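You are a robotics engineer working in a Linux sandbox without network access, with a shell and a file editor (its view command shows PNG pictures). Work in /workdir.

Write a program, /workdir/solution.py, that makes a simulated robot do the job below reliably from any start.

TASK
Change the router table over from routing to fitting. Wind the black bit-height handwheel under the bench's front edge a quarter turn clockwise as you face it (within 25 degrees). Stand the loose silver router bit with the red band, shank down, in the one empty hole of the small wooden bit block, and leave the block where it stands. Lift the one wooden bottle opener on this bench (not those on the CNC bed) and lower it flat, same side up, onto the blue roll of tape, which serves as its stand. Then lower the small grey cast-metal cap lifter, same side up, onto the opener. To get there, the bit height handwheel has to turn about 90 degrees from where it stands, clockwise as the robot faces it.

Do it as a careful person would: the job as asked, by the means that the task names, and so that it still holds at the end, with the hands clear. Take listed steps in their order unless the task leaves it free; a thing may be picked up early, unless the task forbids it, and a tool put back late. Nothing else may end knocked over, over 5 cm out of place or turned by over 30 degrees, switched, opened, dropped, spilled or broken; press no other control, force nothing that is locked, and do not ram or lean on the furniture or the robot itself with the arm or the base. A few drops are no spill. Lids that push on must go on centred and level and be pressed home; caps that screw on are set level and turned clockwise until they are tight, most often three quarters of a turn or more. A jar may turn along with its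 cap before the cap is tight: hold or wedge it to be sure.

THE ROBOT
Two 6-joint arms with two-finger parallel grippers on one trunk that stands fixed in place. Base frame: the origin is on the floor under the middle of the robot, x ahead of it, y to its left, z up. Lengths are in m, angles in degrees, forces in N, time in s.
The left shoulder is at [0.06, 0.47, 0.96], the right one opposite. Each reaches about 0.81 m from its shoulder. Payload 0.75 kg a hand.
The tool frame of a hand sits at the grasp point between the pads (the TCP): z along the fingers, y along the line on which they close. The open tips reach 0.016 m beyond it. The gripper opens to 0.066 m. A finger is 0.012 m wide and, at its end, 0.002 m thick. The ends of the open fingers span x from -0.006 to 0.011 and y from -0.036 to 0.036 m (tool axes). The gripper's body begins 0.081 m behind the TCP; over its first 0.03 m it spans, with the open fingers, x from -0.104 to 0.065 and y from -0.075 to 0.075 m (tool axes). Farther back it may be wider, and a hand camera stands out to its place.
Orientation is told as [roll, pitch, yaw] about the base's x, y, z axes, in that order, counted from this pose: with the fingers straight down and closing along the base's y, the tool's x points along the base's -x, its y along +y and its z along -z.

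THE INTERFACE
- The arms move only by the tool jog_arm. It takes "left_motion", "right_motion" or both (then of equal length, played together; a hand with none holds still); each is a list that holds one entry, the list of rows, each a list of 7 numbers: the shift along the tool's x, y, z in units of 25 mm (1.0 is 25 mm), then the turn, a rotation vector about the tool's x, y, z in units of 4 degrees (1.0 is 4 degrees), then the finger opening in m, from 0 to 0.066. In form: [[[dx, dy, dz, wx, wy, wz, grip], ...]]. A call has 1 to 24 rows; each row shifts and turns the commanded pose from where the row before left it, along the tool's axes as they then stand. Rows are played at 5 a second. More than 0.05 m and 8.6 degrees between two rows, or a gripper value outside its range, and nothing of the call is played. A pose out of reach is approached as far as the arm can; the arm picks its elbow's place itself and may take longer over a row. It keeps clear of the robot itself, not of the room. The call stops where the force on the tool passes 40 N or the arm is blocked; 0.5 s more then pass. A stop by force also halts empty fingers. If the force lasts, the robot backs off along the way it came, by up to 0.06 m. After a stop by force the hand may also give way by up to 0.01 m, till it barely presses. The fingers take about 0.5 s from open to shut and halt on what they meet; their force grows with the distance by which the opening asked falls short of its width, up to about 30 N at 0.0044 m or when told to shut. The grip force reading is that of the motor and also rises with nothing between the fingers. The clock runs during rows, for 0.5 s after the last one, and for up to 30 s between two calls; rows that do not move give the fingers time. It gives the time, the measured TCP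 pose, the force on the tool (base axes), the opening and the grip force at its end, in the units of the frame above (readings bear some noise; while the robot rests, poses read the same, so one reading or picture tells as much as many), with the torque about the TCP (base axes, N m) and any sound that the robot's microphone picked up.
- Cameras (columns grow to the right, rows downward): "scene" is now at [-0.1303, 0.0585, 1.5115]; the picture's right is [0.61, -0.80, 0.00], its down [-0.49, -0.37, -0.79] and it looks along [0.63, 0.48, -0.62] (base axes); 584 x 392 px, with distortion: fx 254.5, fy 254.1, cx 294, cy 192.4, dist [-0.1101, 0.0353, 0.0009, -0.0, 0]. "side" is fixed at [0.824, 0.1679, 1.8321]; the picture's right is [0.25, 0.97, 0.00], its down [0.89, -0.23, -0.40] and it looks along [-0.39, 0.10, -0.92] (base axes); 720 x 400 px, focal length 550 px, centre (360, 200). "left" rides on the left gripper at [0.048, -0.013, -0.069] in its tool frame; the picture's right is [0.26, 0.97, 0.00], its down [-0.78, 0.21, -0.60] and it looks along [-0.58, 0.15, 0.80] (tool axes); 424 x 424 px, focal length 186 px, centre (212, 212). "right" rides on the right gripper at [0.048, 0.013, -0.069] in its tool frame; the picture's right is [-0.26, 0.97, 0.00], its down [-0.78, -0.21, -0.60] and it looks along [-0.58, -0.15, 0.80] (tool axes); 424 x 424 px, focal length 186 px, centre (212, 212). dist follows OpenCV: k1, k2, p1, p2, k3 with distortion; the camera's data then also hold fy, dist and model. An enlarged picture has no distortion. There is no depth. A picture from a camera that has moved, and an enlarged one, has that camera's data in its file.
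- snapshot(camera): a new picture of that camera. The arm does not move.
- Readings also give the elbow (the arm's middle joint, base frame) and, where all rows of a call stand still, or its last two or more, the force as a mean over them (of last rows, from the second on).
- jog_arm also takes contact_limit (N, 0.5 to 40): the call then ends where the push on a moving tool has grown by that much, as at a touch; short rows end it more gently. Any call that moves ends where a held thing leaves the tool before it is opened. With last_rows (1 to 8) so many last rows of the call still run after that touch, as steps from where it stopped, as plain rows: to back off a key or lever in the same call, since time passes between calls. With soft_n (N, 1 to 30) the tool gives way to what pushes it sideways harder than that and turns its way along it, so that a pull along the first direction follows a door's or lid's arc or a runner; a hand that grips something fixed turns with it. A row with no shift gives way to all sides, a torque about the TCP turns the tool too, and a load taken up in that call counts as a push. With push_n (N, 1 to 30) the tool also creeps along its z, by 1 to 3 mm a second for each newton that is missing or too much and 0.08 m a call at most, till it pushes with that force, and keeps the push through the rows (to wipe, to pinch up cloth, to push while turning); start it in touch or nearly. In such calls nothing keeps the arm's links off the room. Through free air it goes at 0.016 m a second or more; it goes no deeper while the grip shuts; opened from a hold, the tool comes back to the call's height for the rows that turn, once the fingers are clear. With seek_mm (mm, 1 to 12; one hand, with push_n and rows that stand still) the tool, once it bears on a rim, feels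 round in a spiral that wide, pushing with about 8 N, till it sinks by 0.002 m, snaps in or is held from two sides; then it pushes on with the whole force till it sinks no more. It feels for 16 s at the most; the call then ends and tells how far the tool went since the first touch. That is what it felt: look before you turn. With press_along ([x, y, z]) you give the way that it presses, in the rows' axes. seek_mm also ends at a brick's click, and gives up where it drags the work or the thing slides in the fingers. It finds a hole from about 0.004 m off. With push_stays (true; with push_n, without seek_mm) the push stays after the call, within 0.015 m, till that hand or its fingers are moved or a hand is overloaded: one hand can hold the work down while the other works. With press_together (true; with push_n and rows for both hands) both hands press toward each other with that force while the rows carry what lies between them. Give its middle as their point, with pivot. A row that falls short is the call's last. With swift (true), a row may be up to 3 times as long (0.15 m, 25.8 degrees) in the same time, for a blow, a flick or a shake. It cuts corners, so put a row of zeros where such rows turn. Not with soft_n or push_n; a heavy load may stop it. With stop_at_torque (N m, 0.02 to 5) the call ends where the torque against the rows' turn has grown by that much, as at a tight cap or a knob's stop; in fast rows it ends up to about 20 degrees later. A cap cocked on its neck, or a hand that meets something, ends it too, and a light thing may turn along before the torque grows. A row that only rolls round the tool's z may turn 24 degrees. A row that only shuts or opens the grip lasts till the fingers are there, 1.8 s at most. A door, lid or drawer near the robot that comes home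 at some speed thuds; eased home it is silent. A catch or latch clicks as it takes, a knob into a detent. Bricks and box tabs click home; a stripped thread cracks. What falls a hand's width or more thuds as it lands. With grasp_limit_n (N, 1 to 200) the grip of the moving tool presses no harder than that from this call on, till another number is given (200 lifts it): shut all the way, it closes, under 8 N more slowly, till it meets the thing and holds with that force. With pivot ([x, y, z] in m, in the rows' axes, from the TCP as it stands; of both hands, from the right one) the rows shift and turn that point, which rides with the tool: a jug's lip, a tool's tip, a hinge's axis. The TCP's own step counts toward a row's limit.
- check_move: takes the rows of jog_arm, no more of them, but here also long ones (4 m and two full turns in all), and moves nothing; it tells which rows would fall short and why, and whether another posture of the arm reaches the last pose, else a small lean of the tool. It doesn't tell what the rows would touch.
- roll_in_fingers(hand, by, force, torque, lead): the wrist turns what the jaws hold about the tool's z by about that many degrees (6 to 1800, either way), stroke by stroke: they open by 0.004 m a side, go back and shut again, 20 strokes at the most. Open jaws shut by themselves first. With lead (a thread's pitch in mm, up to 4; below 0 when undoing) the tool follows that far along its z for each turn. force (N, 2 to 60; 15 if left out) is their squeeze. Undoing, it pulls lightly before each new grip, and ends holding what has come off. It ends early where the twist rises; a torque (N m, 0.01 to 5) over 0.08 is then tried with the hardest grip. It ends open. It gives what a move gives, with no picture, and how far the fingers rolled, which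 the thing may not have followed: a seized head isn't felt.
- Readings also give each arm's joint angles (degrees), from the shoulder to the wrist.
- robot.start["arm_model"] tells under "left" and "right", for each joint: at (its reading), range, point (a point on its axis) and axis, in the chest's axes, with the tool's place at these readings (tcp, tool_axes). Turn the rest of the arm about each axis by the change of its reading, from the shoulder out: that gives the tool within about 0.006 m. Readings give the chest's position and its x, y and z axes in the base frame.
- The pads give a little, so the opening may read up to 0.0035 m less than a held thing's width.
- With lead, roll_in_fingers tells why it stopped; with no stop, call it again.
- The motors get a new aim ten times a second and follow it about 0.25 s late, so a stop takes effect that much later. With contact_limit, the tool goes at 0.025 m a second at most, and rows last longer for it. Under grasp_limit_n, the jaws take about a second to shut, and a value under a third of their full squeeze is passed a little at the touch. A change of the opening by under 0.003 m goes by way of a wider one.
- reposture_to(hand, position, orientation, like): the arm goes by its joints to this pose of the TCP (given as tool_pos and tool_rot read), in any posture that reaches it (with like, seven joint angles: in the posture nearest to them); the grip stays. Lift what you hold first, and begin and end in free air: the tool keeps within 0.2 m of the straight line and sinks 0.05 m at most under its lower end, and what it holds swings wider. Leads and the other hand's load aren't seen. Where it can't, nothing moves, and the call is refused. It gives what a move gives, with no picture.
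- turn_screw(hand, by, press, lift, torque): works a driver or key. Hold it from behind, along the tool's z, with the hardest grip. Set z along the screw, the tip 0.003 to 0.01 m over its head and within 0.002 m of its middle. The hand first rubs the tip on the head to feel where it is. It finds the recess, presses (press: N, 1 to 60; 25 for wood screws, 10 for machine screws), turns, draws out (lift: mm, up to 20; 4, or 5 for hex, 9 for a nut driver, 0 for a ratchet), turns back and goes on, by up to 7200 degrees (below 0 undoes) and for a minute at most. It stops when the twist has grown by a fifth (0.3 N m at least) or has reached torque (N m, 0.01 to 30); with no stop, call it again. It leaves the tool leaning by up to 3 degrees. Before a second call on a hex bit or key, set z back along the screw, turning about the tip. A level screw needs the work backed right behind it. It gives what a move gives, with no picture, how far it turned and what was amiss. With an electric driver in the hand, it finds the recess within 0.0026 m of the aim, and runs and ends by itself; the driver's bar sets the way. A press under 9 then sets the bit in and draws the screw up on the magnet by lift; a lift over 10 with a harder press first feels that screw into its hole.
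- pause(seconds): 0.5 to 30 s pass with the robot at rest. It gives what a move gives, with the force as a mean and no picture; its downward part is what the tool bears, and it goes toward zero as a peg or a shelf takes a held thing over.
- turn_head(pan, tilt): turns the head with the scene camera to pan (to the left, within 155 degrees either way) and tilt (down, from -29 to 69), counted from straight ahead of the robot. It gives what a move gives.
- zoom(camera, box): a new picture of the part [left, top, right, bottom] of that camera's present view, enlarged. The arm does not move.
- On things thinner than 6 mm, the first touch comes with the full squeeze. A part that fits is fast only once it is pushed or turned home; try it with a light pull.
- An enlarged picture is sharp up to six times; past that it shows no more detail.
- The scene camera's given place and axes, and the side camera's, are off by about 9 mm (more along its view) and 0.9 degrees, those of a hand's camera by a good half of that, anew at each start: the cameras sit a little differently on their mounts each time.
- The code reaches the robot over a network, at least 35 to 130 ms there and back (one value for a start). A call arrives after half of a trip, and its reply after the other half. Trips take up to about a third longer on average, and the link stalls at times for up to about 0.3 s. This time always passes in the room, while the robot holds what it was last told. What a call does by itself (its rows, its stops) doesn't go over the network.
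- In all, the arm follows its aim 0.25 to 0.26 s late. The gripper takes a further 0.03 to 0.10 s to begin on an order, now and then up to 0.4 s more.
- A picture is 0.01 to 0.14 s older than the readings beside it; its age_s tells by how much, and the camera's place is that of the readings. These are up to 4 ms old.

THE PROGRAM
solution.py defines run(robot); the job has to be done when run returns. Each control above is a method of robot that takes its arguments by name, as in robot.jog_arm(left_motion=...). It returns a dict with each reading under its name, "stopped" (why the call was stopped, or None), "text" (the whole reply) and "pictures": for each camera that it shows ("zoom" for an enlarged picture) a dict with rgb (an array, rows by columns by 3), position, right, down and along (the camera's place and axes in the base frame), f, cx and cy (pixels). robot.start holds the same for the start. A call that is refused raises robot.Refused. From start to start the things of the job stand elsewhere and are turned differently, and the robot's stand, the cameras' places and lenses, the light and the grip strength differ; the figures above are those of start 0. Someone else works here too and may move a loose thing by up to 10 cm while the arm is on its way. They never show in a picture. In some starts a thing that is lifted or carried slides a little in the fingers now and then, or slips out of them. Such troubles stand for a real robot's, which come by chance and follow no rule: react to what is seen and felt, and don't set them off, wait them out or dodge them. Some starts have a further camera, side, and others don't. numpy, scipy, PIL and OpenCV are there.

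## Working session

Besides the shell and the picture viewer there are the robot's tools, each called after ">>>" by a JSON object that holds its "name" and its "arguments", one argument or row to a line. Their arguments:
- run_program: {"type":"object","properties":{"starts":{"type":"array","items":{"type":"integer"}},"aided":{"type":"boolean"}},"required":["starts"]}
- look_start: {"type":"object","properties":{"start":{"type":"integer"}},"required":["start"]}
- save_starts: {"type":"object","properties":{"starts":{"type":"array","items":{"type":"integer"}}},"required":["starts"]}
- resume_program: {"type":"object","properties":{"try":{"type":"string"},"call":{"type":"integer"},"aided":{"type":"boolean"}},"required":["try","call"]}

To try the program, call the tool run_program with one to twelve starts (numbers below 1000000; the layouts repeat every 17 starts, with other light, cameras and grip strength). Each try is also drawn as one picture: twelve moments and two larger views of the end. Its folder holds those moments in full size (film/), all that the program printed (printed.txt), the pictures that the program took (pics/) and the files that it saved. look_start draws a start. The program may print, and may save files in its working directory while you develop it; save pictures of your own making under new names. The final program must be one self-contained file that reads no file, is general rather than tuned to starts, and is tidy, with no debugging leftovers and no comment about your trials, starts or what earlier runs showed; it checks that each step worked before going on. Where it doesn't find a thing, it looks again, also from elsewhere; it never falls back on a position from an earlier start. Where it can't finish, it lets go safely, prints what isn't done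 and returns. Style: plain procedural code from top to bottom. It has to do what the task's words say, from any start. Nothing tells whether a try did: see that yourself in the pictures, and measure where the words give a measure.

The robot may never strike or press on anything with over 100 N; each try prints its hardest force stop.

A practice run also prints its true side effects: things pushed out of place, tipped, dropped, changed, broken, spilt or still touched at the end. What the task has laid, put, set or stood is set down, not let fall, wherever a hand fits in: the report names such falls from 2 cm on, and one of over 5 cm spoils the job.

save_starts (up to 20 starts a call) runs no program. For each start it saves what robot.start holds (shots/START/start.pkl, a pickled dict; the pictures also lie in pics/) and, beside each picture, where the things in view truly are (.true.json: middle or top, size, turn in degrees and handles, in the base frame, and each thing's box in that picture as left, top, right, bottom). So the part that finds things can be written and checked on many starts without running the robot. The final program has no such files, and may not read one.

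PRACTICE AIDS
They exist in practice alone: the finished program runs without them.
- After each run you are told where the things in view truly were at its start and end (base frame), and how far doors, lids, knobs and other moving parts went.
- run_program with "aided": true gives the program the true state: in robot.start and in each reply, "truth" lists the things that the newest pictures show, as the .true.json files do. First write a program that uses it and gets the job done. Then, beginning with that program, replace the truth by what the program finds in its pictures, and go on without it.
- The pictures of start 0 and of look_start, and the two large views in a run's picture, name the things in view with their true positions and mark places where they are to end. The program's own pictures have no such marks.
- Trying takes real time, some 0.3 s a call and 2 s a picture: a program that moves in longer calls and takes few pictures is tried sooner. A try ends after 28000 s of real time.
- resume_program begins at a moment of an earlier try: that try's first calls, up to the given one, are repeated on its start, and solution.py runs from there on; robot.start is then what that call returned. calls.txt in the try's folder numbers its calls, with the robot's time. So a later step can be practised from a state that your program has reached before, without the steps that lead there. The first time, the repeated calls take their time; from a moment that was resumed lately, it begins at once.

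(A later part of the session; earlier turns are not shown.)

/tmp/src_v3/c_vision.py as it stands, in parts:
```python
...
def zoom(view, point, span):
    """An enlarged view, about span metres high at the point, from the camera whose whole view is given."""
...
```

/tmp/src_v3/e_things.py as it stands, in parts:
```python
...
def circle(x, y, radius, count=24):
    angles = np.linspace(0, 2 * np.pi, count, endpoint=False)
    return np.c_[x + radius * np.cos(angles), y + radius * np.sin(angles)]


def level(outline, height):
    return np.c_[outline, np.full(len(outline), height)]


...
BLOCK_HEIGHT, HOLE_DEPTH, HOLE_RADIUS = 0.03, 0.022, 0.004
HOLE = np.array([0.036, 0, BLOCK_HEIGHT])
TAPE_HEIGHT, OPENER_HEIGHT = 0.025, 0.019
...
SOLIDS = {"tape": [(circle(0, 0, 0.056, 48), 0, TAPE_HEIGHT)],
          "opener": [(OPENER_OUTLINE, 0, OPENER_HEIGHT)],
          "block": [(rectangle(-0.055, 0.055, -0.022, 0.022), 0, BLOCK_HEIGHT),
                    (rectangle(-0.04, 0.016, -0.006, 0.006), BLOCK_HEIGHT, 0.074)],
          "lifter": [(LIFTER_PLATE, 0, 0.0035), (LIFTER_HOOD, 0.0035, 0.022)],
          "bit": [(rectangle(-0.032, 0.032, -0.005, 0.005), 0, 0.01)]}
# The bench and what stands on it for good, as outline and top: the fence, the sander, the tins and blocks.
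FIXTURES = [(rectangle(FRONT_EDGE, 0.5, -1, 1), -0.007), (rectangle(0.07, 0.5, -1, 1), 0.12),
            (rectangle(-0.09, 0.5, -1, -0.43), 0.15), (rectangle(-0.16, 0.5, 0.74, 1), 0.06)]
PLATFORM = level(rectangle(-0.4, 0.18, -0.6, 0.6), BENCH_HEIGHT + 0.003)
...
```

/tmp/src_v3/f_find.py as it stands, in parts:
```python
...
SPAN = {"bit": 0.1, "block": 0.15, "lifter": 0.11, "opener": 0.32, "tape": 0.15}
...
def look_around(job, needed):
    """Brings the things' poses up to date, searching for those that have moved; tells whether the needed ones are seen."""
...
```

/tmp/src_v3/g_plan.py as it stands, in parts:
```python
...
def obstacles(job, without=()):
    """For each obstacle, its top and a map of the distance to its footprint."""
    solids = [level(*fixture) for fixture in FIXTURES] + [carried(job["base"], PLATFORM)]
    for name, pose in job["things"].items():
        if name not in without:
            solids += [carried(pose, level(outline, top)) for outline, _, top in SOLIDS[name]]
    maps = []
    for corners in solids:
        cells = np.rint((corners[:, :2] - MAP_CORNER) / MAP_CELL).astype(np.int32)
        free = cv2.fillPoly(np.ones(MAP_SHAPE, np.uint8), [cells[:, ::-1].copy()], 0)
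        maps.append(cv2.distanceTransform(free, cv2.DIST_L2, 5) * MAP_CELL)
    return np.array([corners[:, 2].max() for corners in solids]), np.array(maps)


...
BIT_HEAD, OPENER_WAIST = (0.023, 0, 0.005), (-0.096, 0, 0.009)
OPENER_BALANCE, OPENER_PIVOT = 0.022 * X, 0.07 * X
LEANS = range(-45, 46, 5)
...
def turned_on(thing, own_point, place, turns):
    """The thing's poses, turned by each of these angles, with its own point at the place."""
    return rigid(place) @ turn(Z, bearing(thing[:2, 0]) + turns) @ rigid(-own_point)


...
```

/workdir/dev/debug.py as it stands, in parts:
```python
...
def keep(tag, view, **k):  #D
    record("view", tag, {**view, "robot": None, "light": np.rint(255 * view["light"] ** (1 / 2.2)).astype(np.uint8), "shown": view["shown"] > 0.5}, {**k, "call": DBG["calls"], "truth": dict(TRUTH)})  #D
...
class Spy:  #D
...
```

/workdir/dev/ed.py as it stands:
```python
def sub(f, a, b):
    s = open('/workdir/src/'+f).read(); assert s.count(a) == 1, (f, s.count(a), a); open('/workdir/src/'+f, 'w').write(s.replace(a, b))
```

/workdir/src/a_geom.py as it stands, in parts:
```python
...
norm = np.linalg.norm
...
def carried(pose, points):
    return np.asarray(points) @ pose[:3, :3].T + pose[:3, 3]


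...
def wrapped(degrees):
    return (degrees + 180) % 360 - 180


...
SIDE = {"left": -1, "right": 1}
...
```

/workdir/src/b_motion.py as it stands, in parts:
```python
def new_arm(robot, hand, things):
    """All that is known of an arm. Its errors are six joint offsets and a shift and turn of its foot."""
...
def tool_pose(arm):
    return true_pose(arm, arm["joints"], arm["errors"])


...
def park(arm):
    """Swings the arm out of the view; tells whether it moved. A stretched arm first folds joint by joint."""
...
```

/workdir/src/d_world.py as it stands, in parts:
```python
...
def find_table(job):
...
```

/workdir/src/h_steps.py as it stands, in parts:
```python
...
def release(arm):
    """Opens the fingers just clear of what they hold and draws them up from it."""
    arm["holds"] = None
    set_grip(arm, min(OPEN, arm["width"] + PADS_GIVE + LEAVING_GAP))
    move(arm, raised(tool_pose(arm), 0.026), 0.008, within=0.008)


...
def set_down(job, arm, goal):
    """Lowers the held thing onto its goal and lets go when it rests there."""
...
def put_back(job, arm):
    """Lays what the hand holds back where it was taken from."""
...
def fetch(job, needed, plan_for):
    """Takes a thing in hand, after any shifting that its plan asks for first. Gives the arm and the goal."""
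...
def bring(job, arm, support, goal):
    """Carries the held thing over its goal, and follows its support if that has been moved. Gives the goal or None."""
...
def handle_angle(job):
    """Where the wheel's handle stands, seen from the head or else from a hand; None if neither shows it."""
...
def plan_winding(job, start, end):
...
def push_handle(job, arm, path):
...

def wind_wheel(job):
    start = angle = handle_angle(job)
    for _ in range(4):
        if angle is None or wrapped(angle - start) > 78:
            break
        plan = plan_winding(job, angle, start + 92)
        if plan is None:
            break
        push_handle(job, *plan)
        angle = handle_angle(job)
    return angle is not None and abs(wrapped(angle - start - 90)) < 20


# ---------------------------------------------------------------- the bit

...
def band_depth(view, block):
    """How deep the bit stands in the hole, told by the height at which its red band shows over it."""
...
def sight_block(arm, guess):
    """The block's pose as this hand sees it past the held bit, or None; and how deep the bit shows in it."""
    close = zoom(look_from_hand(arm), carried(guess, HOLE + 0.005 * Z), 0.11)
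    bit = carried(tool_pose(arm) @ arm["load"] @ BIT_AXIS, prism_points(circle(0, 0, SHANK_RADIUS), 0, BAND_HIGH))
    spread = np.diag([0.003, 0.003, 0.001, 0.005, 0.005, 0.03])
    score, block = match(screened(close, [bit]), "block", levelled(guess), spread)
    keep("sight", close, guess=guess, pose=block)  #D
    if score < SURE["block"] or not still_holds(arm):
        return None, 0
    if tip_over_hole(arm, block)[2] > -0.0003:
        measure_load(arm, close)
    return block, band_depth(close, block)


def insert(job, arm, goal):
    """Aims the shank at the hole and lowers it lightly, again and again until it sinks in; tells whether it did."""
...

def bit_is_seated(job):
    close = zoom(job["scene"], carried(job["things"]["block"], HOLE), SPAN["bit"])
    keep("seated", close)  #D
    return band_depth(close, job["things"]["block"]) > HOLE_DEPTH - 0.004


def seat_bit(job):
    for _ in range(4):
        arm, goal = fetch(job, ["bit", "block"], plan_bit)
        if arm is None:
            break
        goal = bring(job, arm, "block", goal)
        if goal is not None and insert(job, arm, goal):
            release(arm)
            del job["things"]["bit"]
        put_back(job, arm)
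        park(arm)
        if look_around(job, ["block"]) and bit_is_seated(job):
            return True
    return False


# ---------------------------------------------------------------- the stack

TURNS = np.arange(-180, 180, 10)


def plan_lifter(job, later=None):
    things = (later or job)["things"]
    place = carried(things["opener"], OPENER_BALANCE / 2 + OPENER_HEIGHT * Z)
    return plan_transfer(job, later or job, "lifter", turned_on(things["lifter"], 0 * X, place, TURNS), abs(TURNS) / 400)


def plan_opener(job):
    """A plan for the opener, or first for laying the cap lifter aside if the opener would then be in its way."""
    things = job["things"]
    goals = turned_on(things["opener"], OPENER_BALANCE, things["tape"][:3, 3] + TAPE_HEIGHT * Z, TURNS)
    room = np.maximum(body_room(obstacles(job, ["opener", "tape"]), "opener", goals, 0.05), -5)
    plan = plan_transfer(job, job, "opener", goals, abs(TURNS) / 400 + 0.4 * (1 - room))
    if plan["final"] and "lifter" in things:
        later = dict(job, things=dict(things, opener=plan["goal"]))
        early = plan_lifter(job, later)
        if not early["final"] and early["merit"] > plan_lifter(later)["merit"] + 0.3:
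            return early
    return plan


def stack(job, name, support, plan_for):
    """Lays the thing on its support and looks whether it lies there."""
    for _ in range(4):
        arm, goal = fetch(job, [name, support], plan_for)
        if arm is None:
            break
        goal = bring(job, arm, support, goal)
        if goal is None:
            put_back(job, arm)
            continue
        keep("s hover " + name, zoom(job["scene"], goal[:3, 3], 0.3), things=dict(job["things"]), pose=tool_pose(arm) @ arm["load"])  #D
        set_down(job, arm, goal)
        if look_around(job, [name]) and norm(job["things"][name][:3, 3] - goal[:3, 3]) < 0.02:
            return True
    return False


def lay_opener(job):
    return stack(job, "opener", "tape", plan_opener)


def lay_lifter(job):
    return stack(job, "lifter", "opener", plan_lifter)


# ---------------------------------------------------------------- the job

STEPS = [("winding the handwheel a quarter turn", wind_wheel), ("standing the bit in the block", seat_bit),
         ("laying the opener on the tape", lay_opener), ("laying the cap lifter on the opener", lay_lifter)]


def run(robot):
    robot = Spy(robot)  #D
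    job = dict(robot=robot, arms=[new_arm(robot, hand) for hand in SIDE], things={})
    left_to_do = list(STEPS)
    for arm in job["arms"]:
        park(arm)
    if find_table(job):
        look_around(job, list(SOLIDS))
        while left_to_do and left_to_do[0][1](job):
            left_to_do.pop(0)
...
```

```bash
cd /workdir/dev; python3 - <<'E'
from ed import sub
sub('h_steps.py','0.001, 0.005, 0.005, 0.03])','0.001, 0.002, 0.002, 0.03])')
sub('h_steps.py', '''def wind_wheel(job):
    start = angle = handle_angle(job)
    for _ in range(4):
        if angle is None or wrapped(angle - start) > 78:
            break
        plan = plan_winding(job, angle, start + 92)
        if plan is None:
            break
        push_handle(job, *plan)
        angle = handle_angle(job)
    return angle is not None and abs(wrapped(angle - start - 90)) < 20
''', '''def wind_wheel(job):
    angle = handle_angle(job)
    if angle is None:
        return
    start = job.setdefault("first_angle", angle)
    plan = wrapped(angle - start) < 85 and plan_winding(job, angle, start + 92)
    if plan:
        push_handle(job, *plan)


def wheel_is_wound(job):
    angle = handle_angle(job) if "first_angle" in job else None
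    return angle is not None and 75 < wrapped(angle - job["first_angle"]) < 115
''')
s=open('../src/h_steps.py').read()
a=s.index('def bit_is_seated'); b=s.index('# ---------------------------------------------------------------- the stack')
s=s[:a]+'''def seat_bit(job):
    arm, goal = fetch(job, ["bit", "block"], plan_bit)
    if arm is None:
        return
    goal = bring(job, arm, "block", goal)
    if goal is not None and insert(job, arm, goal):
        release(arm)
        del job["things"]["bit"]
    put_back(job, arm)
    park(arm)


def bit_is_seated(job):
    if not look_around(job, ["block"]):
        return False
    close = zoom(job["scene"], carried(job["things"]["block"], HOLE), SPAN["bit"])
    keep("seated", close)  #D
    return band_depth(close, job["things"]["block"]) > HOLE_DEPTH - 0.004


'''+s[b:]
a=s.index('def stack(')
s=s[:a]+'''def stack(job, name, support, plan_for):
    arm, goal = fetch(job, [name, support], plan_for)
    if arm is None:
        return
    goal = bring(job, arm, support, goal)
    if goal is not None:
        keep("s hover " + name, zoom(job["scene"], goal[:3, 3], 0.3), things=dict(job["things"]), pose=tool_pose(arm) @ arm["load"])  #D
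        set_down(job, arm, goal)
    put_back(job, arm)
    park(arm)


def lies_on(job, name, support):
    if not look_around(job, [name]) or support not in job["things"]:
        return False
    offset = (job["things"][name] - job["things"][support])[:3, 3]
    return offset[2] > 0.01 and norm(offset[:2]) < 0.03


def lay_opener(job):
    stack(job, "opener", "tape", plan_opener)


def opener_is_laid(job):
    return lies_on(job, "opener", "tape")


def lay_lifter(job):
    stack(job, "lifter", "opener", plan_lifter)


def lifter_is_laid(job):
    return lies_on(job, "lifter", "opener")


# ---------------------------------------------------------------- the job

STEPS = [("winding the handwheel a quarter turn", wind_wheel, wheel_is_wound),
         ("standing the bit in the block", seat_bit, bit_is_seated),
         ("laying the opener on the tape", lay_opener, opener_is_laid),
         ("laying the cap lifter on the opener", lay_lifter, lifter_is_laid)]


def carry_out(job, attempt, is_done):
    for _ in range(4):
        attempt(job)
        if is_done(job):
            return True
    return False


def work(job):
    """Takes the steps in order as long as each is seen to have worked; gives those that a last look finds undone."""
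    for arm in job["arms"]:
        park(arm)
    if not find_table(job):
        return STEPS
    look_around(job, list(SOLIDS))
    for _, attempt, is_done in STEPS:
        if not carry_out(job, attempt, is_done):
            break
    return [(words, attempt, is_done) for words, attempt, is_done in STEPS if not is_done(job)]


def run(robot):
    robot = Spy(robot)  #D
    things, undone = {}, STEPS
    job = dict(robot=robot, things=things, arms=[new_arm(robot, hand, things) for hand in SIDE])
    try:
        undone = work(job)
    except robot.Refused as refusal:
        print("The robot refused a call:", refusal)
    for arm in job["arms"]:
        try:
            put_back(job, arm)
            park(arm)
        except robot.Refused as refusal:
            print("The", arm["hand"], "hand could not be cleared away:", refusal)
    print("Not seen done: " + "; ".join(words for words, _, _ in undone) if undone else "The job is done.")
'''
open('../src/h_steps.py','w').write(s)
sub('h_steps.py','OPENER_BALANCE / 2 + OPENER_HEIGHT * Z','OPENER_MIDDLE + OPENER_HEIGHT * Z')
sub('h_steps.py','turned_on(things["opener"], OPENER_BALANCE,','turned_on(things["opener"], OPENER_MIDDLE,')
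sub('g_plan.py','OPENER_BALANCE, OPENER_PIVOT = 0.022 * X, 0.07 * X','OPENER_MIDDLE, OPENER_BALANCE, OPENER_PIVOT = 0.011 * X, 0.022 * X, 0.07 * X')
sub('g_plan.py','''    """For each obstacle, its top and a map of the distance to its footprint."""
    solids = [level(*fixture) for fixture in FIXTURES] + [carried(job["base"], PLATFORM)]
    for name, pose in job["things"].items():
        if name not in without:
            solids += [carried(pose, level(outline, top)) for outline, _, top in SOLIDS[name]]
''','''    """For each obstacle, its top and a map of the distance to its footprint."""
    solids = [level(*fixture) for fixture in FIXTURES] + [carried(job["base"], PLATFORM)]
    for name, pose in job["things"].items():
        if name not in without:
            solids += [carried(pose, level(outline, top)) for outline, _, top in SOLIDS[name]]
        if name == "block" and "bit" not in job["things"]:
            solids.append(carried(pose, SEATED_BIT))
''')
sub('e_things.py','''# The bench and what stands''','''SEATED_BIT = level(circle(*HOLE[:2], 0.006), 0.074)
# The bench and what stands''')
E
cd ..; ./build.sh; OMP_NUM_THREADS=1 python3 dev/pp.py
```

```text
1638 solution.py
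0 bi~ 0.2 l(180,35,-5) (-0.36 0.04 59) | bi! 0.9 l(0,24,0) (-0.25 -0.05 -135) | op! 0.5 l(0,-24,4) (-0.19 0.27 -50) | li! 0.7 l(0,30,0) (-0.18 0.27 143) 4s
1 bi~ 0.4 l(0,-45,0) (-0.36 -0.08 -90) | bi! 0.8 r(0,26,0) (-0.25 -0.05 -119) | op! 0.6 l(0,-28,0) (-0.19 0.27 -29) | li! 0.7 l(0,-35,0) (-0.18 0.27 -29) 4s
2 bi~ 0.7 r(0,-45,0) (-0.23 -0.26 -75) | bi! 1.0 r(0,32,0) (-0.25 -0.05 -115) | op! 0.6 l(0,-28,0) (-0.19 0.26 -5) | li! 0.8 l(180,-30,0) (-0.18 0.26 169) 4s
3 bi~ 0.7 r(180,35,0) (-0.23 -0.20 -45) | bi! 1.0 r(0,32,0) (-0.26 -0.05 -69) | op! 0.8 l(0,-30,0) (-0.17 0.38 -90) | li! 0.8 l(0,-20,0) (-0.17 0.36 -110) 5s
4 bi~ 0.6 l(180,35,0) (-0.36 -0.02 -75) | bi! 1.0 r(0,32,0) (-0.25 -0.05 -99) | op! 0.3 l(0,-28,0) (-0.17 0.24 10) | li! 0.8 l(180,-30,0) (-0.16 0.24 175) 4s
5 bi~ 0.7 r(180,35,0) (-0.23 -0.20 -45) | bi! 1.0 r(0,32,0) (-0.26 -0.05 -69) | op! 0.8 l(0,-30,0) (-0.17 0.30 -90) | li! 0.8 l(180,-5,0) (-0.17 0.29 176) 5s
6 bi~ 0.7 l(180,35,0) (-0.31 -0.11 -30) | bi! 1.0 r(0,28,0) (-0.26 -0.05 -84) | op! 0.5 l(0,-28,0) (-0.20 0.27 0) | li! 0.8 l(180,5,0) (-0.18 0.27 29) 6s
7 bi~ 0.7 l(180,35,0) (-0.31 -0.11 -30) | bi! 1.0 r(0,28,0) (-0.26 -0.05 -84) | op! 0.6 l(0,-28,0) (-0.18 0.32 -29) | li! 0.8 l(0,-5,0) (-0.17 0.31 -57) 7s
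8 bi~ 0.6 l(180,35,0) (-0.36 -0.08 -75) | bi! 1.0 r(0,32,0) (-0.25 -0.05 -99) | op~ 0.2 l(180,0,0) (-0.35 0.51 -108) | op! 0.7 l(0,-30,0) (-0.19 0.27 -58) | li! 0.7 l(0,-25,0) (-0.18 0.27 -58) 5s
9 bi~ 0.2 r(0,-30,-10) (-0.34 0.01 75) | bi! 1.0 r(0,34,0) (-0.25 -0.05 -135) | op! 0.7 r(0,-28,0) (-0.32 0.26 22) | li! 0.3 r(270,-25,0) (-0.31 0.27 103) [0.49 1.   0.37] 4s
10 bi~ 0.7 r(0,-45,0) (-0.23 -0.26 -75) | bi! 1.0 r(0,32,0) (-0.25 -0.05 -115) | op! 0.6 l(0,-22,0) (-0.18 0.35 43) | li! 0.6 l(180,-45,-4) (-0.18 0.36 -164) 4s
11 bi~ 0.5 l(180,35,0) (-0.36 0.07 59) | bi! 0.9 l(0,30,0) (-0.25 -0.05 -165) | op! 0.6 l(0,-28,0) (-0.20 0.33 29) | li! 0.7 l(180,-40,0) (-0.19 0.33 -160) 4s
12 bi~ 0.7 r(0,-45,0) (-0.23 -0.26 -75) | bi! 1.0 r(0,32,0) (-0.25 -0.05 -115) | op! 0.6 l(0,-28,0) (-0.19 0.27 -10) | li! 0.6 l(0,-45,0) (-0.18 0.27 -3) 4s
13 bi~ 0.7 r(180,35,0) (-0.23 -0.20 59) | bi! 1.0 r(0,32,0) (-0.25 -0.05 -135) | op~ 0.2 l(0,0,0) (-0.31 0.49 -151) | op! 0.4 l(0,-28,0) (-0.19 0.27 -1) | li! 0.5 r(180,-35,-8) (-0.18 0.27 -151) 6s
14 bi~ 0.6 l(180,35,0) (-0.36 -0.05 -75) | bi! 1.0 r(0,32,0) (-0.25 -0.05 -110) | op! 0.6 l(0,-28,0) (-0.19 0.27 -9) | li! 0.3 l(270,-20,0) (-0.18 0.27 69) [0.87 1.   0.37] 6s
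15 bi~ 0.6 l(180,35,0) (-0.36 -0.05 -75) | bi! 1.0 r(0,32,0) (-0.25 -0.05 -99) | op! 0.7 l(0,-30,0) (-0.17 0.31 -70) | li! 0.7 l(0,25,0) (-0.17 0.30 114) 4s
16 bi~ 0.8 r(180,35,0) (-0.23 -0.17 -30) | bi! 1.0 r(0,30,0) (-0.26 -0.05 -89) | op! 0.7 l(0,-30,0) (-0.19 0.27 -59) | li! 0.8 l(180,0,0) (-0.18 0.27 179) 6s
```

>>> {"name": "run_program", "arguments": {
  "starts": [31,32,33,27,28,23,17,25,29,26]
}}

```text
start 31: the program ran to its end; ended at 283 s after 204 calls; force stops 0; side effects: none; picture: runs/023_start31/film.png
truly, at the start (base frame, m): bit height handwheel middle [0.375, -0.26, 0.749], turned to -0.0 degrees (shut 0.0, open 360.0); straight bit middle [0.472, 0.043, 0.834], turned 90.0 degrees; fourth bit hole top [0.52, -0.076, 0.838], turned 0.0 degrees; rounded bottle opener middle [0.442, 0.338, 0.839], turned -89.0 degrees; masking tape middle [0.591, 0.245, 0.842], turned -90.0 degrees; cast cap lifter middle [0.586, 0.096, 0.841], turned 69.0 degrees; v-groove bit middle [0.52, -0.028, 0.869], turned 0.0 degrees; end mill middle [0.52, -0.004, 0.871], turned 0.0 degrees; ball-nose bit middle [0.52, -0.052, 0.871], turned 0.0 degrees; bit block middle [0.52, -0.04, 0.845], turned -90.0 degrees
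truly, at the end (base frame, m): bit height handwheel middle [0.375, -0.264, 0.745], turned to 91.8 degrees (shut 0.0, open 360.0); straight bit middle [0.519, -0.078, 0.87], turned 98.0 degrees; fourth bit hole top [0.52, -0.077, 0.838], turned 0.0 degrees; rounded bottle opener middle [0.582, 0.248, 0.864], turned -10.0 degrees; masking tape middle [0.591, 0.245, 0.842], turned -90.0 degrees; cast cap lifter middle [0.593, 0.247, 0.885], turned 69.0 degrees
truly, parts that move: bit height handwheel turns from 0 (shut) to 360 (open) degrees: -0 at the start, -0 to 91.8 on the way, 91.8 at the end; infeed featherboard knob turns from 0 (shut) to 180 (open) degrees: 0 at the start, 0 to 0 on the way, 0 at the end; infeed featherboard slides from 0 (shut) to 22 (open) mm: 0 at the start, 0 to 0 on the way, 0 at the end; round-over bit turns from 0 (shut) to 360 (open) degrees: 0 at the start, 0 to 0 on the way, 0 at the end; router switch turns from 0 (shut) to 30 (open) degrees: -0 at the start, -0 to -0 on the way, -0 at the end; outfeed featherboard knob turns from 0 (shut) to 180 (open) degrees: 0 at the start, 0 to 0 on the way, 0 at the end; outfeed featherboard slides from 0 (shut) to 22 (open) mm: 0 at the start, 0 to 0 on the way, 0 at the end; guide bearing turns from 0 (shut) to 360 (open) degrees: 0 at the start, 0 to 0 on the way, 0 at the end
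The job is done.

start 32: the program ran to its end; ended at 276 s after 207 calls; force stops 0; side effects: none; picture: runs/023_start32/film.png
truly, at the start (base frame, m): bit height handwheel middle [0.425, -0.21, 0.749], turned to -0.0 degrees (shut 0.0, open 360.0); straight bit middle [0.522, 0.092, 0.834], turned 90.0 degrees; fourth bit hole top [0.57, -0.026, 0.838], turned 0.0 degrees; rounded bottle opener middle [0.5, 0.36, 0.839], turned -90.0 degrees; masking tape middle [0.659, 0.325, 0.842], turned -83.0 degrees; cast cap lifter middle [0.552, 0.161, 0.841], turned 94.0 degrees; v-groove bit middle [0.57, 0.022, 0.869], turned 0.0 degrees; ball-nose bit middle [0.57, -0.002, 0.871], turned 0.0 degrees; end mill middle [0.57, 0.046, 0.871], turned 0.0 degrees; bit block middle [0.57, 0.01, 0.845], turned -90.0 degrees
truly, at the end (base frame, m): bit height handwheel middle [0.425, -0.214, 0.745], turned to 85.7 degrees (shut 0.0, open 360.0); straight bit middle [0.571, -0.026, 0.87], turned 102.0 degrees; fourth bit hole top [0.57, -0.026, 0.838], turned 0.0 degrees; rounded bottle opener middle [0.657, 0.335, 0.864], turned -70.0 degrees; masking tape middle [0.659, 0.325, 0.842], turned -83.0 degrees; cast cap lifter middle [0.661, 0.325, 0.885], turned 115.0 degrees
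truly, parts that move: bit height handwheel turns from 0 (shut) to 360 (open) degrees: -0 at the start, -0 to 85.7 on the way, 85.7 at the end; router switch turns from 0 (shut) to 30 (open) degrees: -0 at the start, -0 to -0 on the way, -0 at the end; infeed featherboard knob turns from 0 (shut) to 180 (open) degrees: 0 at the start, 0 to 0 on the way, 0 at the end; sander switch slides from 0 (shut) to 14 (open) mm: 0 at the start, 0 to 0 on the way, 0 at the end; infeed featherboard slides from 0 (shut) to 22 (open) mm: 0 at the start, 0 to 0 on the way, 0 at the end; round-over bit turns from 0 (shut) to 360 (open) degrees: 0 at the start, 0 to 0 on the way, 0 at the end; sander pad turns from 0 (shut) to 360 (open) degrees: -0 at the start, -0 to -0 on the way, -0 at the end; guide bearing turns from 0 (shut) to 360 (open) degrees: 0 at the start, 0 to 0 on the way, 0 at the end
The job is done.

start 33: the program ran to its end; ended at 269 s after 206 calls; force stops 0; side effects: none; picture: runs/023_start33/film.png
truly, at the start (base frame, m): bit height handwheel middle [0.275, -0.26, 0.749], turned to -0.0 degrees (shut 0.0, open 360.0); straight bit middle [0.372, 0.043, 0.834], turned 90.0 degrees; fourth bit hole top [0.42, -0.076, 0.838], turned 0.0 degrees; rounded bottle opener middle [0.35, 0.31, 0.839], turned -90.0 degrees; masking tape middle [0.491, 0.245, 0.842], turned -90.0 degrees; cast cap lifter middle [0.375, 0.114, 0.841], turned 179.0 degrees; v-groove bit middle [0.42, -0.028, 0.869], turned 0.0 degrees; ball-nose bit middle [0.42, -0.052, 0.871], turned 0.0 degrees; end mill middle [0.42, -0.004, 0.871], turned 0.0 degrees; bit block middle [0.42, -0.04, 0.845], turned -90.0 degrees
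truly, at the end (base frame, m): bit height handwheel middle [0.275, -0.264, 0.745], turned to 84.6 degrees (shut 0.0, open 360.0); straight bit middle [0.421, -0.075, 0.87], turned 112.0 degrees; fourth bit hole top [0.421, -0.075, 0.838], turned 0.0 degrees; rounded bottle opener middle [0.487, 0.254, 0.864], turned -60.0 degrees; masking tape middle [0.491, 0.245, 0.842], turned -90.0 degrees; cast cap lifter middle [0.492, 0.245, 0.885], turned -180.0 degrees
truly, parts that move: bit height handwheel turns from 0 (shut) to 360 (open) degrees: -0 at the start, -0 to 84.6 on the way, 84.6 at the end; infeed featherboard knob turns from 0 (shut) to 180 (open) degrees: 0 at the start, 0 to 0 on the way, 0 at the end; infeed featherboard slides from 0 (shut) to 22 (open) mm: 0 at the start, 0 to 0 on the way, 0 at the end; round-over bit turns from 0 (shut) to 360 (open) degrees: 0 at the start, 0 to 0 on the way, 0 at the end; router switch turns from 0 (shut) to 30 (open) degrees: -0 at the start, -0 to -0 on the way, -0 at the end; sander switch slides from 0 (shut) to 14 (open) mm: 0 at the start, 0 to 0 on the way, 0 at the end; infeed fence knob turns from 0 (shut) to 180 (open) degrees: 0 at the start, 0 to 0 on the way, 0 at the end; router fence slides from 0 (shut) to 113 (open) mm: 0 at the start, 0 to 0 on the way, 0 at the end
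The job is done.

start 27: the program ran to its end; ended at 287 s after 210 calls; force stops 0; side effects: none; picture: runs/023_start27/film.png
truly, at the start (base frame, m): bit height handwheel middle [0.425, -0.31, 0.749], turned to -0.0 degrees (shut 0.0, open 360.0); straight bit middle [0.522, -0.008, 0.834], turned 90.0 degrees; fourth bit hole top [0.57, -0.126, 0.838], turned 0.0 degrees; rounded bottle opener middle [0.47, 0.268, 0.839], turned 93.0 degrees; masking tape middle [0.649, 0.288, 0.842], turned 53.0 degrees; cast cap lifter middle [0.614, 0.09, 0.841], turned -174.0 degrees; v-groove bit middle [0.57, -0.078, 0.869], turned 0.0 degrees; ball-nose bit middle [0.57, -0.102, 0.871], turned 0.0 degrees; end mill middle [0.57, -0.054, 0.871], turned 0.0 degrees; bit block middle [0.57, -0.09, 0.845], turned -90.0 degrees
truly, at the end (base frame, m): bit height handwheel middle [0.425, -0.314, 0.745], turned to 92.5 degrees (shut 0.0, open 360.0); straight bit middle [0.57, -0.126, 0.87], turned 107.0 degrees; fourth bit hole top [0.57, -0.126, 0.838], turned 0.0 degrees; rounded bottle opener middle [0.64, 0.28, 0.864], turned 42.0 degrees; masking tape middle [0.649, 0.288, 0.842], turned 53.0 degrees; cast cap lifter middle [0.649, 0.287, 0.885], turned -163.0 degrees
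truly, parts that move: bit height handwheel turns from 0 (shut) to 360 (open) degrees: -0 at the start, -0 to 92.5 on the way, 92.5 at the end; infeed featherboard knob turns from 0 (shut) to 180 (open) degrees: 0 at the start, 0 to 0 on the way, 0 at the end; round-over bit turns from 0 (shut) to 360 (open) degrees: 0 at the start, 0 to 0 on the way, 0 at the end; infeed featherboard slides from 0 (shut) to 22 (open) mm: 0 at the start, 0 to 0 on the way, 0 at the end; router switch turns from 0 (shut) to 30 (open) degrees: -0 at the start, -0 to -0 on the way, -0 at the end; router fence slides from 0 (shut) to 113 (open) mm: 0 at the start, 0 to 0 on the way, 0 at the end; outfeed featherboard knob turns from 0 (shut) to 180 (open) degrees: 0 at the start, 0 to 0 on the way, 0 at the end; outfeed featherboard slides from 0 (shut) to 22 (open) mm: 0 at the start, 0 to 0 on the way, 0 at the end
The job is done.

start 28: the program ran to its end; ended at 275 s after 216 calls; force stops 0; side effects: none; picture: runs/023_start28/film.png
truly, at the start (base frame, m): bit height handwheel middle [0.525, -0.01, 0.749], turned to -0.0 degrees (shut 0.0, open 360.0); straight bit middle [0.622, 0.293, 0.834], turned 90.0 degrees; fourth bit hole top [0.67, 0.174, 0.838], turned 0.0 degrees; rounded bottle opener middle [0.564, 0.569, 0.839], turned 89.0 degrees; masking tape middle [0.737, 0.564, 0.842], turned 10.0 degrees; cast cap lifter middle [0.645, 0.365, 0.841], turned -160.0 degrees
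truly, at the end (base frame, m): bit height handwheel middle [0.525, -0.014, 0.744], turned to 98.8 degrees (shut 0.0, open 360.0); straight bit middle [0.667, 0.174, 0.87], turned 36.0 degrees; fourth bit hole top [0.667, 0.174, 0.838], turned -2.0 degrees; rounded bottle opener middle [0.725, 0.558, 0.864], turned 29.0 degrees; masking tape middle [0.737, 0.564, 0.842], turned 10.0 degrees; cast cap lifter middle [0.734, 0.564, 0.885], turned -159.0 degrees
truly, parts that move: bit height handwheel turns from 0 (shut) to 360 (open) degrees: -0 at the start, -0 to 98.8 on the way, 98.8 at the end; outfeed featherboard knob turns from 0 (shut) to 180 (open) degrees: 0 at the start, 0 to 0 on the way, 0 at the end; guide bearing turns from 0 (shut) to 360 (open) degrees: 0 at the start, 0 to 0 on the way, 0 at the end; round-over bit turns from 0 (shut) to 360 (open) degrees: 0 at the start, 0 to 0 on the way, 0 at the end; outfeed featherboard slides from 0 (shut) to 22 (open) mm: 0 at the start, 0 to 0 on the way, 0 at the end; infeed featherboard knob turns from 0 (shut) to 180 (open) degrees: 0 at the start, 0 to 0 on the way, 0 at the end; router fence slides from 0 (shut) to 113 (open) mm: 0 at the start, 0 to 0 on the way, 0 at the end; infeed featherboard slides from 0 (shut) to 22 (open) mm: 0 at the start, 0 to 0 on the way, 0 at the end
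The job is done.

start 23: the program ran to its end; ended at 306 s after 224 calls; force stops 0; side effects: none; picture: runs/023_start23/film.png
truly, at the start (base frame, m): bit height handwheel middle [0.325, -0.21, 0.749], turned to -0.0 degrees (shut 0.0, open 360.0); straight bit middle [0.422, 0.093, 0.834], turned 90.0 degrees; fourth bit hole top [0.47, -0.026, 0.838], turned 0.0 degrees; rounded bottle opener middle [0.4, 0.36, 0.839], turned -90.0 degrees; masking tape middle [0.541, 0.295, 0.842], turned -90.0 degrees; cast cap lifter middle [0.541, 0.154, 0.841], turned 29.0 degrees; ball-nose bit middle [0.47, -0.002, 0.871], turned 0.0 degrees; v-groove bit middle [0.47, 0.022, 0.869], turned 0.0 degrees; end mill middle [0.47, 0.046, 0.871], turned 0.0 degrees; bit block middle [0.47, 0.01, 0.845], turned -90.0 degrees
truly, at the end (base frame, m): bit height handwheel middle [0.325, -0.214, 0.745], turned to 90.7 degrees (shut 0.0, open 360.0); straight bit middle [0.469, -0.028, 0.87], turned 108.0 degrees; fourth bit hole top [0.469, -0.028, 0.838], turned 0.0 degrees; rounded bottle opener middle [0.529, 0.296, 0.864], turned -1.0 degrees; masking tape middle [0.541, 0.295, 0.842], turned -90.0 degrees; cast cap lifter middle [0.539, 0.295, 0.885], turned 29.0 degrees
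truly, parts that move: bit height handwheel turns from 0 (shut) to 360 (open) degrees: -0 at the start, -0 to 90.7 on the way, 90.7 at the end; infeed featherboard knob turns from 0 (shut) to 180 (open) degrees: 0 at the start, 0 to 0 on the way, 0 at the end; router switch turns from 0 (shut) to 30 (open) degrees: -0 at the start, -0 to -0 on the way, -0 at the end; infeed featherboard slides from 0 (shut) to 22 (open) mm: 0 at the start, 0 to 0 on the way, 0 at the end; round-over bit turns from 0 (shut) to 360 (open) degrees: 0 at the start, 0 to 0 on the way, 0 at the end; sander switch slides from 0 (shut) to 14 (open) mm: 0 at the start, 0 to 0 on the way, 0 at the end; infeed fence knob turns from 0 (shut) to 180 (open) degrees: 0 at the start, 0 to 0 on the way, 0 at the end; router fence slides from 0 (shut) to 113 (open) mm: 0 at the start, 0 to 0 on the way, 0 at the end
The job is done.

start 17: the program ran to its end; ended at 347 s after 251 calls; force stops 0; side effects: none; picture: runs/023_start17/film.png
truly, at the start (base frame, m): bit height handwheel middle [0.475, 0.04, 0.749], turned to -0.0 degrees (shut 0.0, open 360.0); straight bit middle [0.572, 0.343, 0.834], turned 90.0 degrees; fourth bit hole top [0.62, 0.224, 0.838], turned 0.0 degrees; rounded bottle opener middle [0.55, 0.61, 0.839], turned -90.0 degrees; masking tape middle [0.691, 0.545, 0.842], turned -90.0 degrees; cast cap lifter middle [0.583, 0.406, 0.841], turned 103.0 degrees; end mill middle [0.62, 0.296, 0.871], turned 0.0 degrees; v-groove bit middle [0.62, 0.272, 0.869], turned 0.0 degrees
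truly, at the end (base frame, m): bit height handwheel middle [0.475, 0.036, 0.745], turned to 88.7 degrees (shut 0.0, open 360.0); straight bit middle [0.62, 0.224, 0.87], turned 67.0 degrees; fourth bit hole top [0.62, 0.224, 0.838], turned 0.0 degrees; rounded bottle opener middle [0.682, 0.553, 0.864], turned -38.0 degrees; masking tape middle [0.691, 0.545, 0.842], turned -90.0 degrees; cast cap lifter middle [0.692, 0.546, 0.885], turned 144.0 degrees
truly, parts that move: bit height handwheel turns from 0 (shut) to 360 (open) degrees: -0 at the start, -0 to 88.7 on the way, 88.7 at the end; round-over bit turns from 0 (shut) to 360 (open) degrees: 0 at the start, 0 to 0 on the way, 0 at the end; outfeed featherboard knob turns from 0 (shut) to 180 (open) degrees: 0 at the start, 0 to 0 on the way, 0 at the end; outfeed featherboard slides from 0 (shut) to 22 (open) mm: 0 at the start, 0 to 0 on the way, 0 at the end; router fence slides from 0 (shut) to 113 (open) mm: 0 at the start, 0 to 0 on the way, 0 at the end; infeed featherboard knob turns from 0 (shut) to 180 (open) degrees: 0 at the start, 0 to 0 on the way, 0 at the end; infeed featherboard slides from 0 (shut) to 22 (open) mm: 0 at the start, 0 to 0 on the way, 0 at the end; guide bearing turns from 0 (shut) to 360 (open) degrees: 0 at the start, 0 to 0 on the way, 0 at the end
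The job is done.

start 25: the program ran to its end; ended at 307 s after 218 calls; force stops 0; side effects: none; picture: runs/023_start25/film.png
truly, at the start (base frame, m): bit height handwheel middle [0.425, -0.21, 0.749], turned to -0.0 degrees (shut 0.0, open 360.0); straight bit middle [0.522, 0.092, 0.834], turned 90.0 degrees; fourth bit hole top [0.57, -0.026, 0.838], turned 0.0 degrees; rounded bottle opener middle [0.526, 0.472, 0.839], turned -178.0 degrees; masking tape middle [0.641, 0.295, 0.842], turned -90.0 degrees; cast cap lifter middle [0.539, 0.16, 0.841], turned -98.0 degrees; v-groove bit middle [0.57, 0.022, 0.869], turned 0.0 degrees; ball-nose bit middle [0.57, -0.002, 0.871], turned 0.0 degrees; end mill middle [0.57, 0.046, 0.871], turned 0.0 degrees; bit block middle [0.57, 0.01, 0.845], turned -90.0 degrees
truly, at the end (base frame, m): bit height handwheel middle [0.425, -0.214, 0.745], turned to 89.6 degrees (shut 0.0, open 360.0); straight bit middle [0.569, -0.027, 0.87], turned 103.0 degrees; fourth bit hole top [0.57, -0.026, 0.838], turned 0.0 degrees; rounded bottle opener middle [0.638, 0.303, 0.864], turned -58.0 degrees; masking tape middle [0.641, 0.295, 0.842], turned -90.0 degrees; cast cap lifter middle [0.643, 0.295, 0.885], turned -58.0 degrees
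truly, parts that move: bit height handwheel turns from 0 (shut) to 360 (open) degrees: -0 at the start, -0 to 89.6 on the way, 89.6 at the end; router switch turns from 0 (shut) to 30 (open) degrees: -0 at the start, -0 to -0 on the way, -0 at the end; infeed featherboard knob turns from 0 (shut) to 180 (open) degrees: 0 at the start, 0 to 0 on the way, 0 at the end; sander switch slides from 0 (shut) to 14 (open) mm: 0 at the start, 0 to 0 on the way, 0 at the end; infeed featherboard slides from 0 (shut) to 22 (open) mm: 0 at the start, 0 to 0 on the way, 0 at the end; round-over bit turns from 0 (shut) to 360 (open) degrees: 0 at the start, 0 to 0 on the way, 0 at the end; sander pad turns from 0 (shut) to 360 (open) degrees: -0 at the start, -0 to -0 on the way, -0 at the end; guide bearing turns from 0 (shut) to 360 (open) degrees: 0 at the start, 0 to 0 on the way, 0 at the end
The job is done.

start 29: the program ran to its end; ended at 286 s after 216 calls; force stops 0; side effects: none; picture: runs/023_start29/film.png
truly, at the start (base frame, m): bit height handwheel middle [0.425, -0.31, 0.749], turned to -0.0 degrees (shut 0.0, open 360.0); straight bit middle [0.522, -0.007, 0.834], turned 90.0 degrees; fourth bit hole top [0.57, -0.126, 0.838], turned 0.0 degrees; rounded bottle opener middle [0.5, 0.26, 0.839], turned -90.0 degrees; masking tape middle [0.641, 0.195, 0.842], turned -90.0 degrees; cast cap lifter middle [0.613, 0.052, 0.841], turned -3.0 degrees; v-groove bit middle [0.57, -0.078, 0.869], turned 0.0 degrees; ball-nose bit middle [0.57, -0.102, 0.871], turned 0.0 degrees; end mill middle [0.57, -0.054, 0.871], turned 0.0 degrees; bit block middle [0.57, -0.09, 0.845], turned -90.0 degrees
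truly, at the end (base frame, m): bit height handwheel middle [0.425, -0.314, 0.745], turned to 92.8 degrees (shut 0.0, open 360.0); straight bit middle [0.572, -0.125, 0.87], turned 88.0 degrees; fourth bit hole top [0.572, -0.125, 0.838], turned 1.0 degrees; rounded bottle opener middle [0.63, 0.197, 0.864], turned -11.0 degrees; masking tape middle [0.641, 0.195, 0.842], turned -90.0 degrees; cast cap lifter middle [0.639, 0.196, 0.885], turned 6.0 degrees
truly, parts that move: bit height handwheel turns from 0 (shut) to 360 (open) degrees: -0 at the start, -0 to 92.8 on the way, 92.8 at the end; infeed featherboard knob turns from 0 (shut) to 180 (open) degrees: 0 at the start, 0 to 0 on the way, 0 at the end; round-over bit turns from 0 (shut) to 360 (open) degrees: 0 at the start, 0 to 0 on the way, 0 at the end; infeed featherboard slides from 0 (shut) to 22 (open) mm: 0 at the start, 0 to 0 on the way, 0 at the end; router switch turns from 0 (shut) to 30 (open) degrees: -0 at the start, -0 to -0 on the way, -0 at the end; sander switch slides from 0 (shut) to 14 (open) mm: 0 at the start, 0 to 0 on the way, 0 at the end; infeed fence knob turns from 0 (shut) to 180 (open) degrees: 0 at the start, 0 to 0 on the way, 0 at the end; router fence slides from 0 (shut) to 113 (open) mm: 0 at the start, 0 to 0 on the way, 0 at the end
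The job is done.

start 26: the program ran to its end; ended at 266 s after 209 calls; force stops 0; side effects: none; picture: runs/023_start26/film.png
truly, at the start (base frame, m): bit height handwheel middle [0.525, -0.81, 0.749], turned to -0.0 degrees (shut 0.0, open 360.0); straight bit middle [0.622, -0.508, 0.834], turned 90.0 degrees; fourth bit hole top [0.67, -0.626, 0.838], turned 0.0 degrees; rounded bottle opener middle [0.671, -0.15, 0.839], turned 2.0 degrees; masking tape middle [0.62, -0.303, 0.842], turned 6.0 degrees; cast cap lifter middle [0.734, -0.433, 0.841], turned 103.0 degrees; end mill middle [0.67, -0.554, 0.871], turned 0.0 degrees; v-groove bit middle [0.67, -0.578, 0.869], turned 0.0 degrees; ball-nose bit middle [0.67, -0.602, 0.871], turned 0.0 degrees; bit block middle [0.67, -0.59, 0.845], turned -90.0 degrees
truly, at the end (base frame, m): bit height handwheel middle [0.525, -0.814, 0.745], turned to 93.2 degrees (shut 0.0, open 360.0); straight bit middle [0.667, -0.626, 0.87], turned 71.0 degrees; fourth bit hole top [0.668, -0.626, 0.838], turned -1.0 degrees; rounded bottle opener middle [0.611, -0.306, 0.864], turned 22.0 degrees; masking tape middle [0.62, -0.303, 0.842], turned 6.0 degrees; cast cap lifter middle [0.623, -0.301, 0.885], turned 102.0 degrees
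truly, parts that move: bit height handwheel turns from 0 (shut) to 360 (open) degrees: -0 at the start, -0 to 93.2 on the way, 93.2 at the end; round-over bit turns from 0 (shut) to 360 (open) degrees: 0 at the start, 0 to 0 on the way, 0 at the end; outfeed featherboard knob turns from 0 (shut) to 180 (open) degrees: 0 at the start, 0 to 0 on the way, 0 at the end; outfeed featherboard slides from 0 (shut) to 22 (open) mm: 0 at the start, 0 to 0 on the way, 0 at the end; router fence slides from 0 (shut) to 113 (open) mm: 0 at the start, 0 to 0 on the way, 0 at the end; infeed featherboard knob turns from 0 (shut) to 180 (open) degrees: 0 at the start, 0 to 0 on the way, 0 at the end; guide bearing turns from 0 (shut) to 360 (open) degrees: 0 at the start, 0 to 0 on the way, 0 at the end; infeed featherboard slides from 0 (shut) to 22 (open) mm: 0 at the start, 0 to 0 on the way, 0 at the end
The job is done.
```

```bash
cd /workdir; cp -r src /tmp/src_v4; python3 dev/dig.py '023*'; ls runs/023_start17/film
```

```text
023_start17 W bi~ g bi! g op! op~ g op! g li! g | tips 8 head 0.93 mount 0.87 wheel 1.00 badlooks 0/20
023_start23 W bi~ g bi! g op! op! g li! g | tips 6 head 0.94 mount 0.76 wheel 1.00 badlooks 0/22
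023_start25 W bi~ g bi! g op~ g op! g li! g | tips 3 head 0.95 mount 0.77 wheel 0.99 badlooks 0/17
023_start26 W bi~ g bi! g op! g li! g | tips 8 head 0.93 mount 0.55 wheel 1.00 badlooks 0/16
023_start27 W bi~ g bi! g op! g li! g | tips 6 head 0.96 mount 0.73 wheel 1.00 badlooks 0/17
023_start28 W bi~ g bi! g op! g li! g | tips 9 head 0.94 mount 0.74 wheel 0.92 badlooks 0/17
023_start29 W bi~ g bi! g op! g li! li! g tilt3/w19 | tips 4 head 0.95 mount 0.68 wheel 0.93 badlooks 0/18
023_start31 W bi~ g bi! g op! g li! g tilt6/w20 | tips 4 head 0.95 mount 0.82 wheel 0.98 badlooks 0/19
023_start32 W bi~ g bi! g op! g li! g | tips 4 head 0.95 mount 0.75 wheel 1.00 badlooks 0/18
023_start33 W bi~ g bi! g op! g li! g tilt3/w19 | tips 5 head 0.95 mount 0.81 wheel 0.93 badlooks 0/18
00_0s.png
01_13s.png
02_40s.png
03_58s.png
04_78s.png
05_105s.png
06_130s.png
07_169s.png
08_203s.png
09_243s.png
10_304s.png
11_347s.png
```

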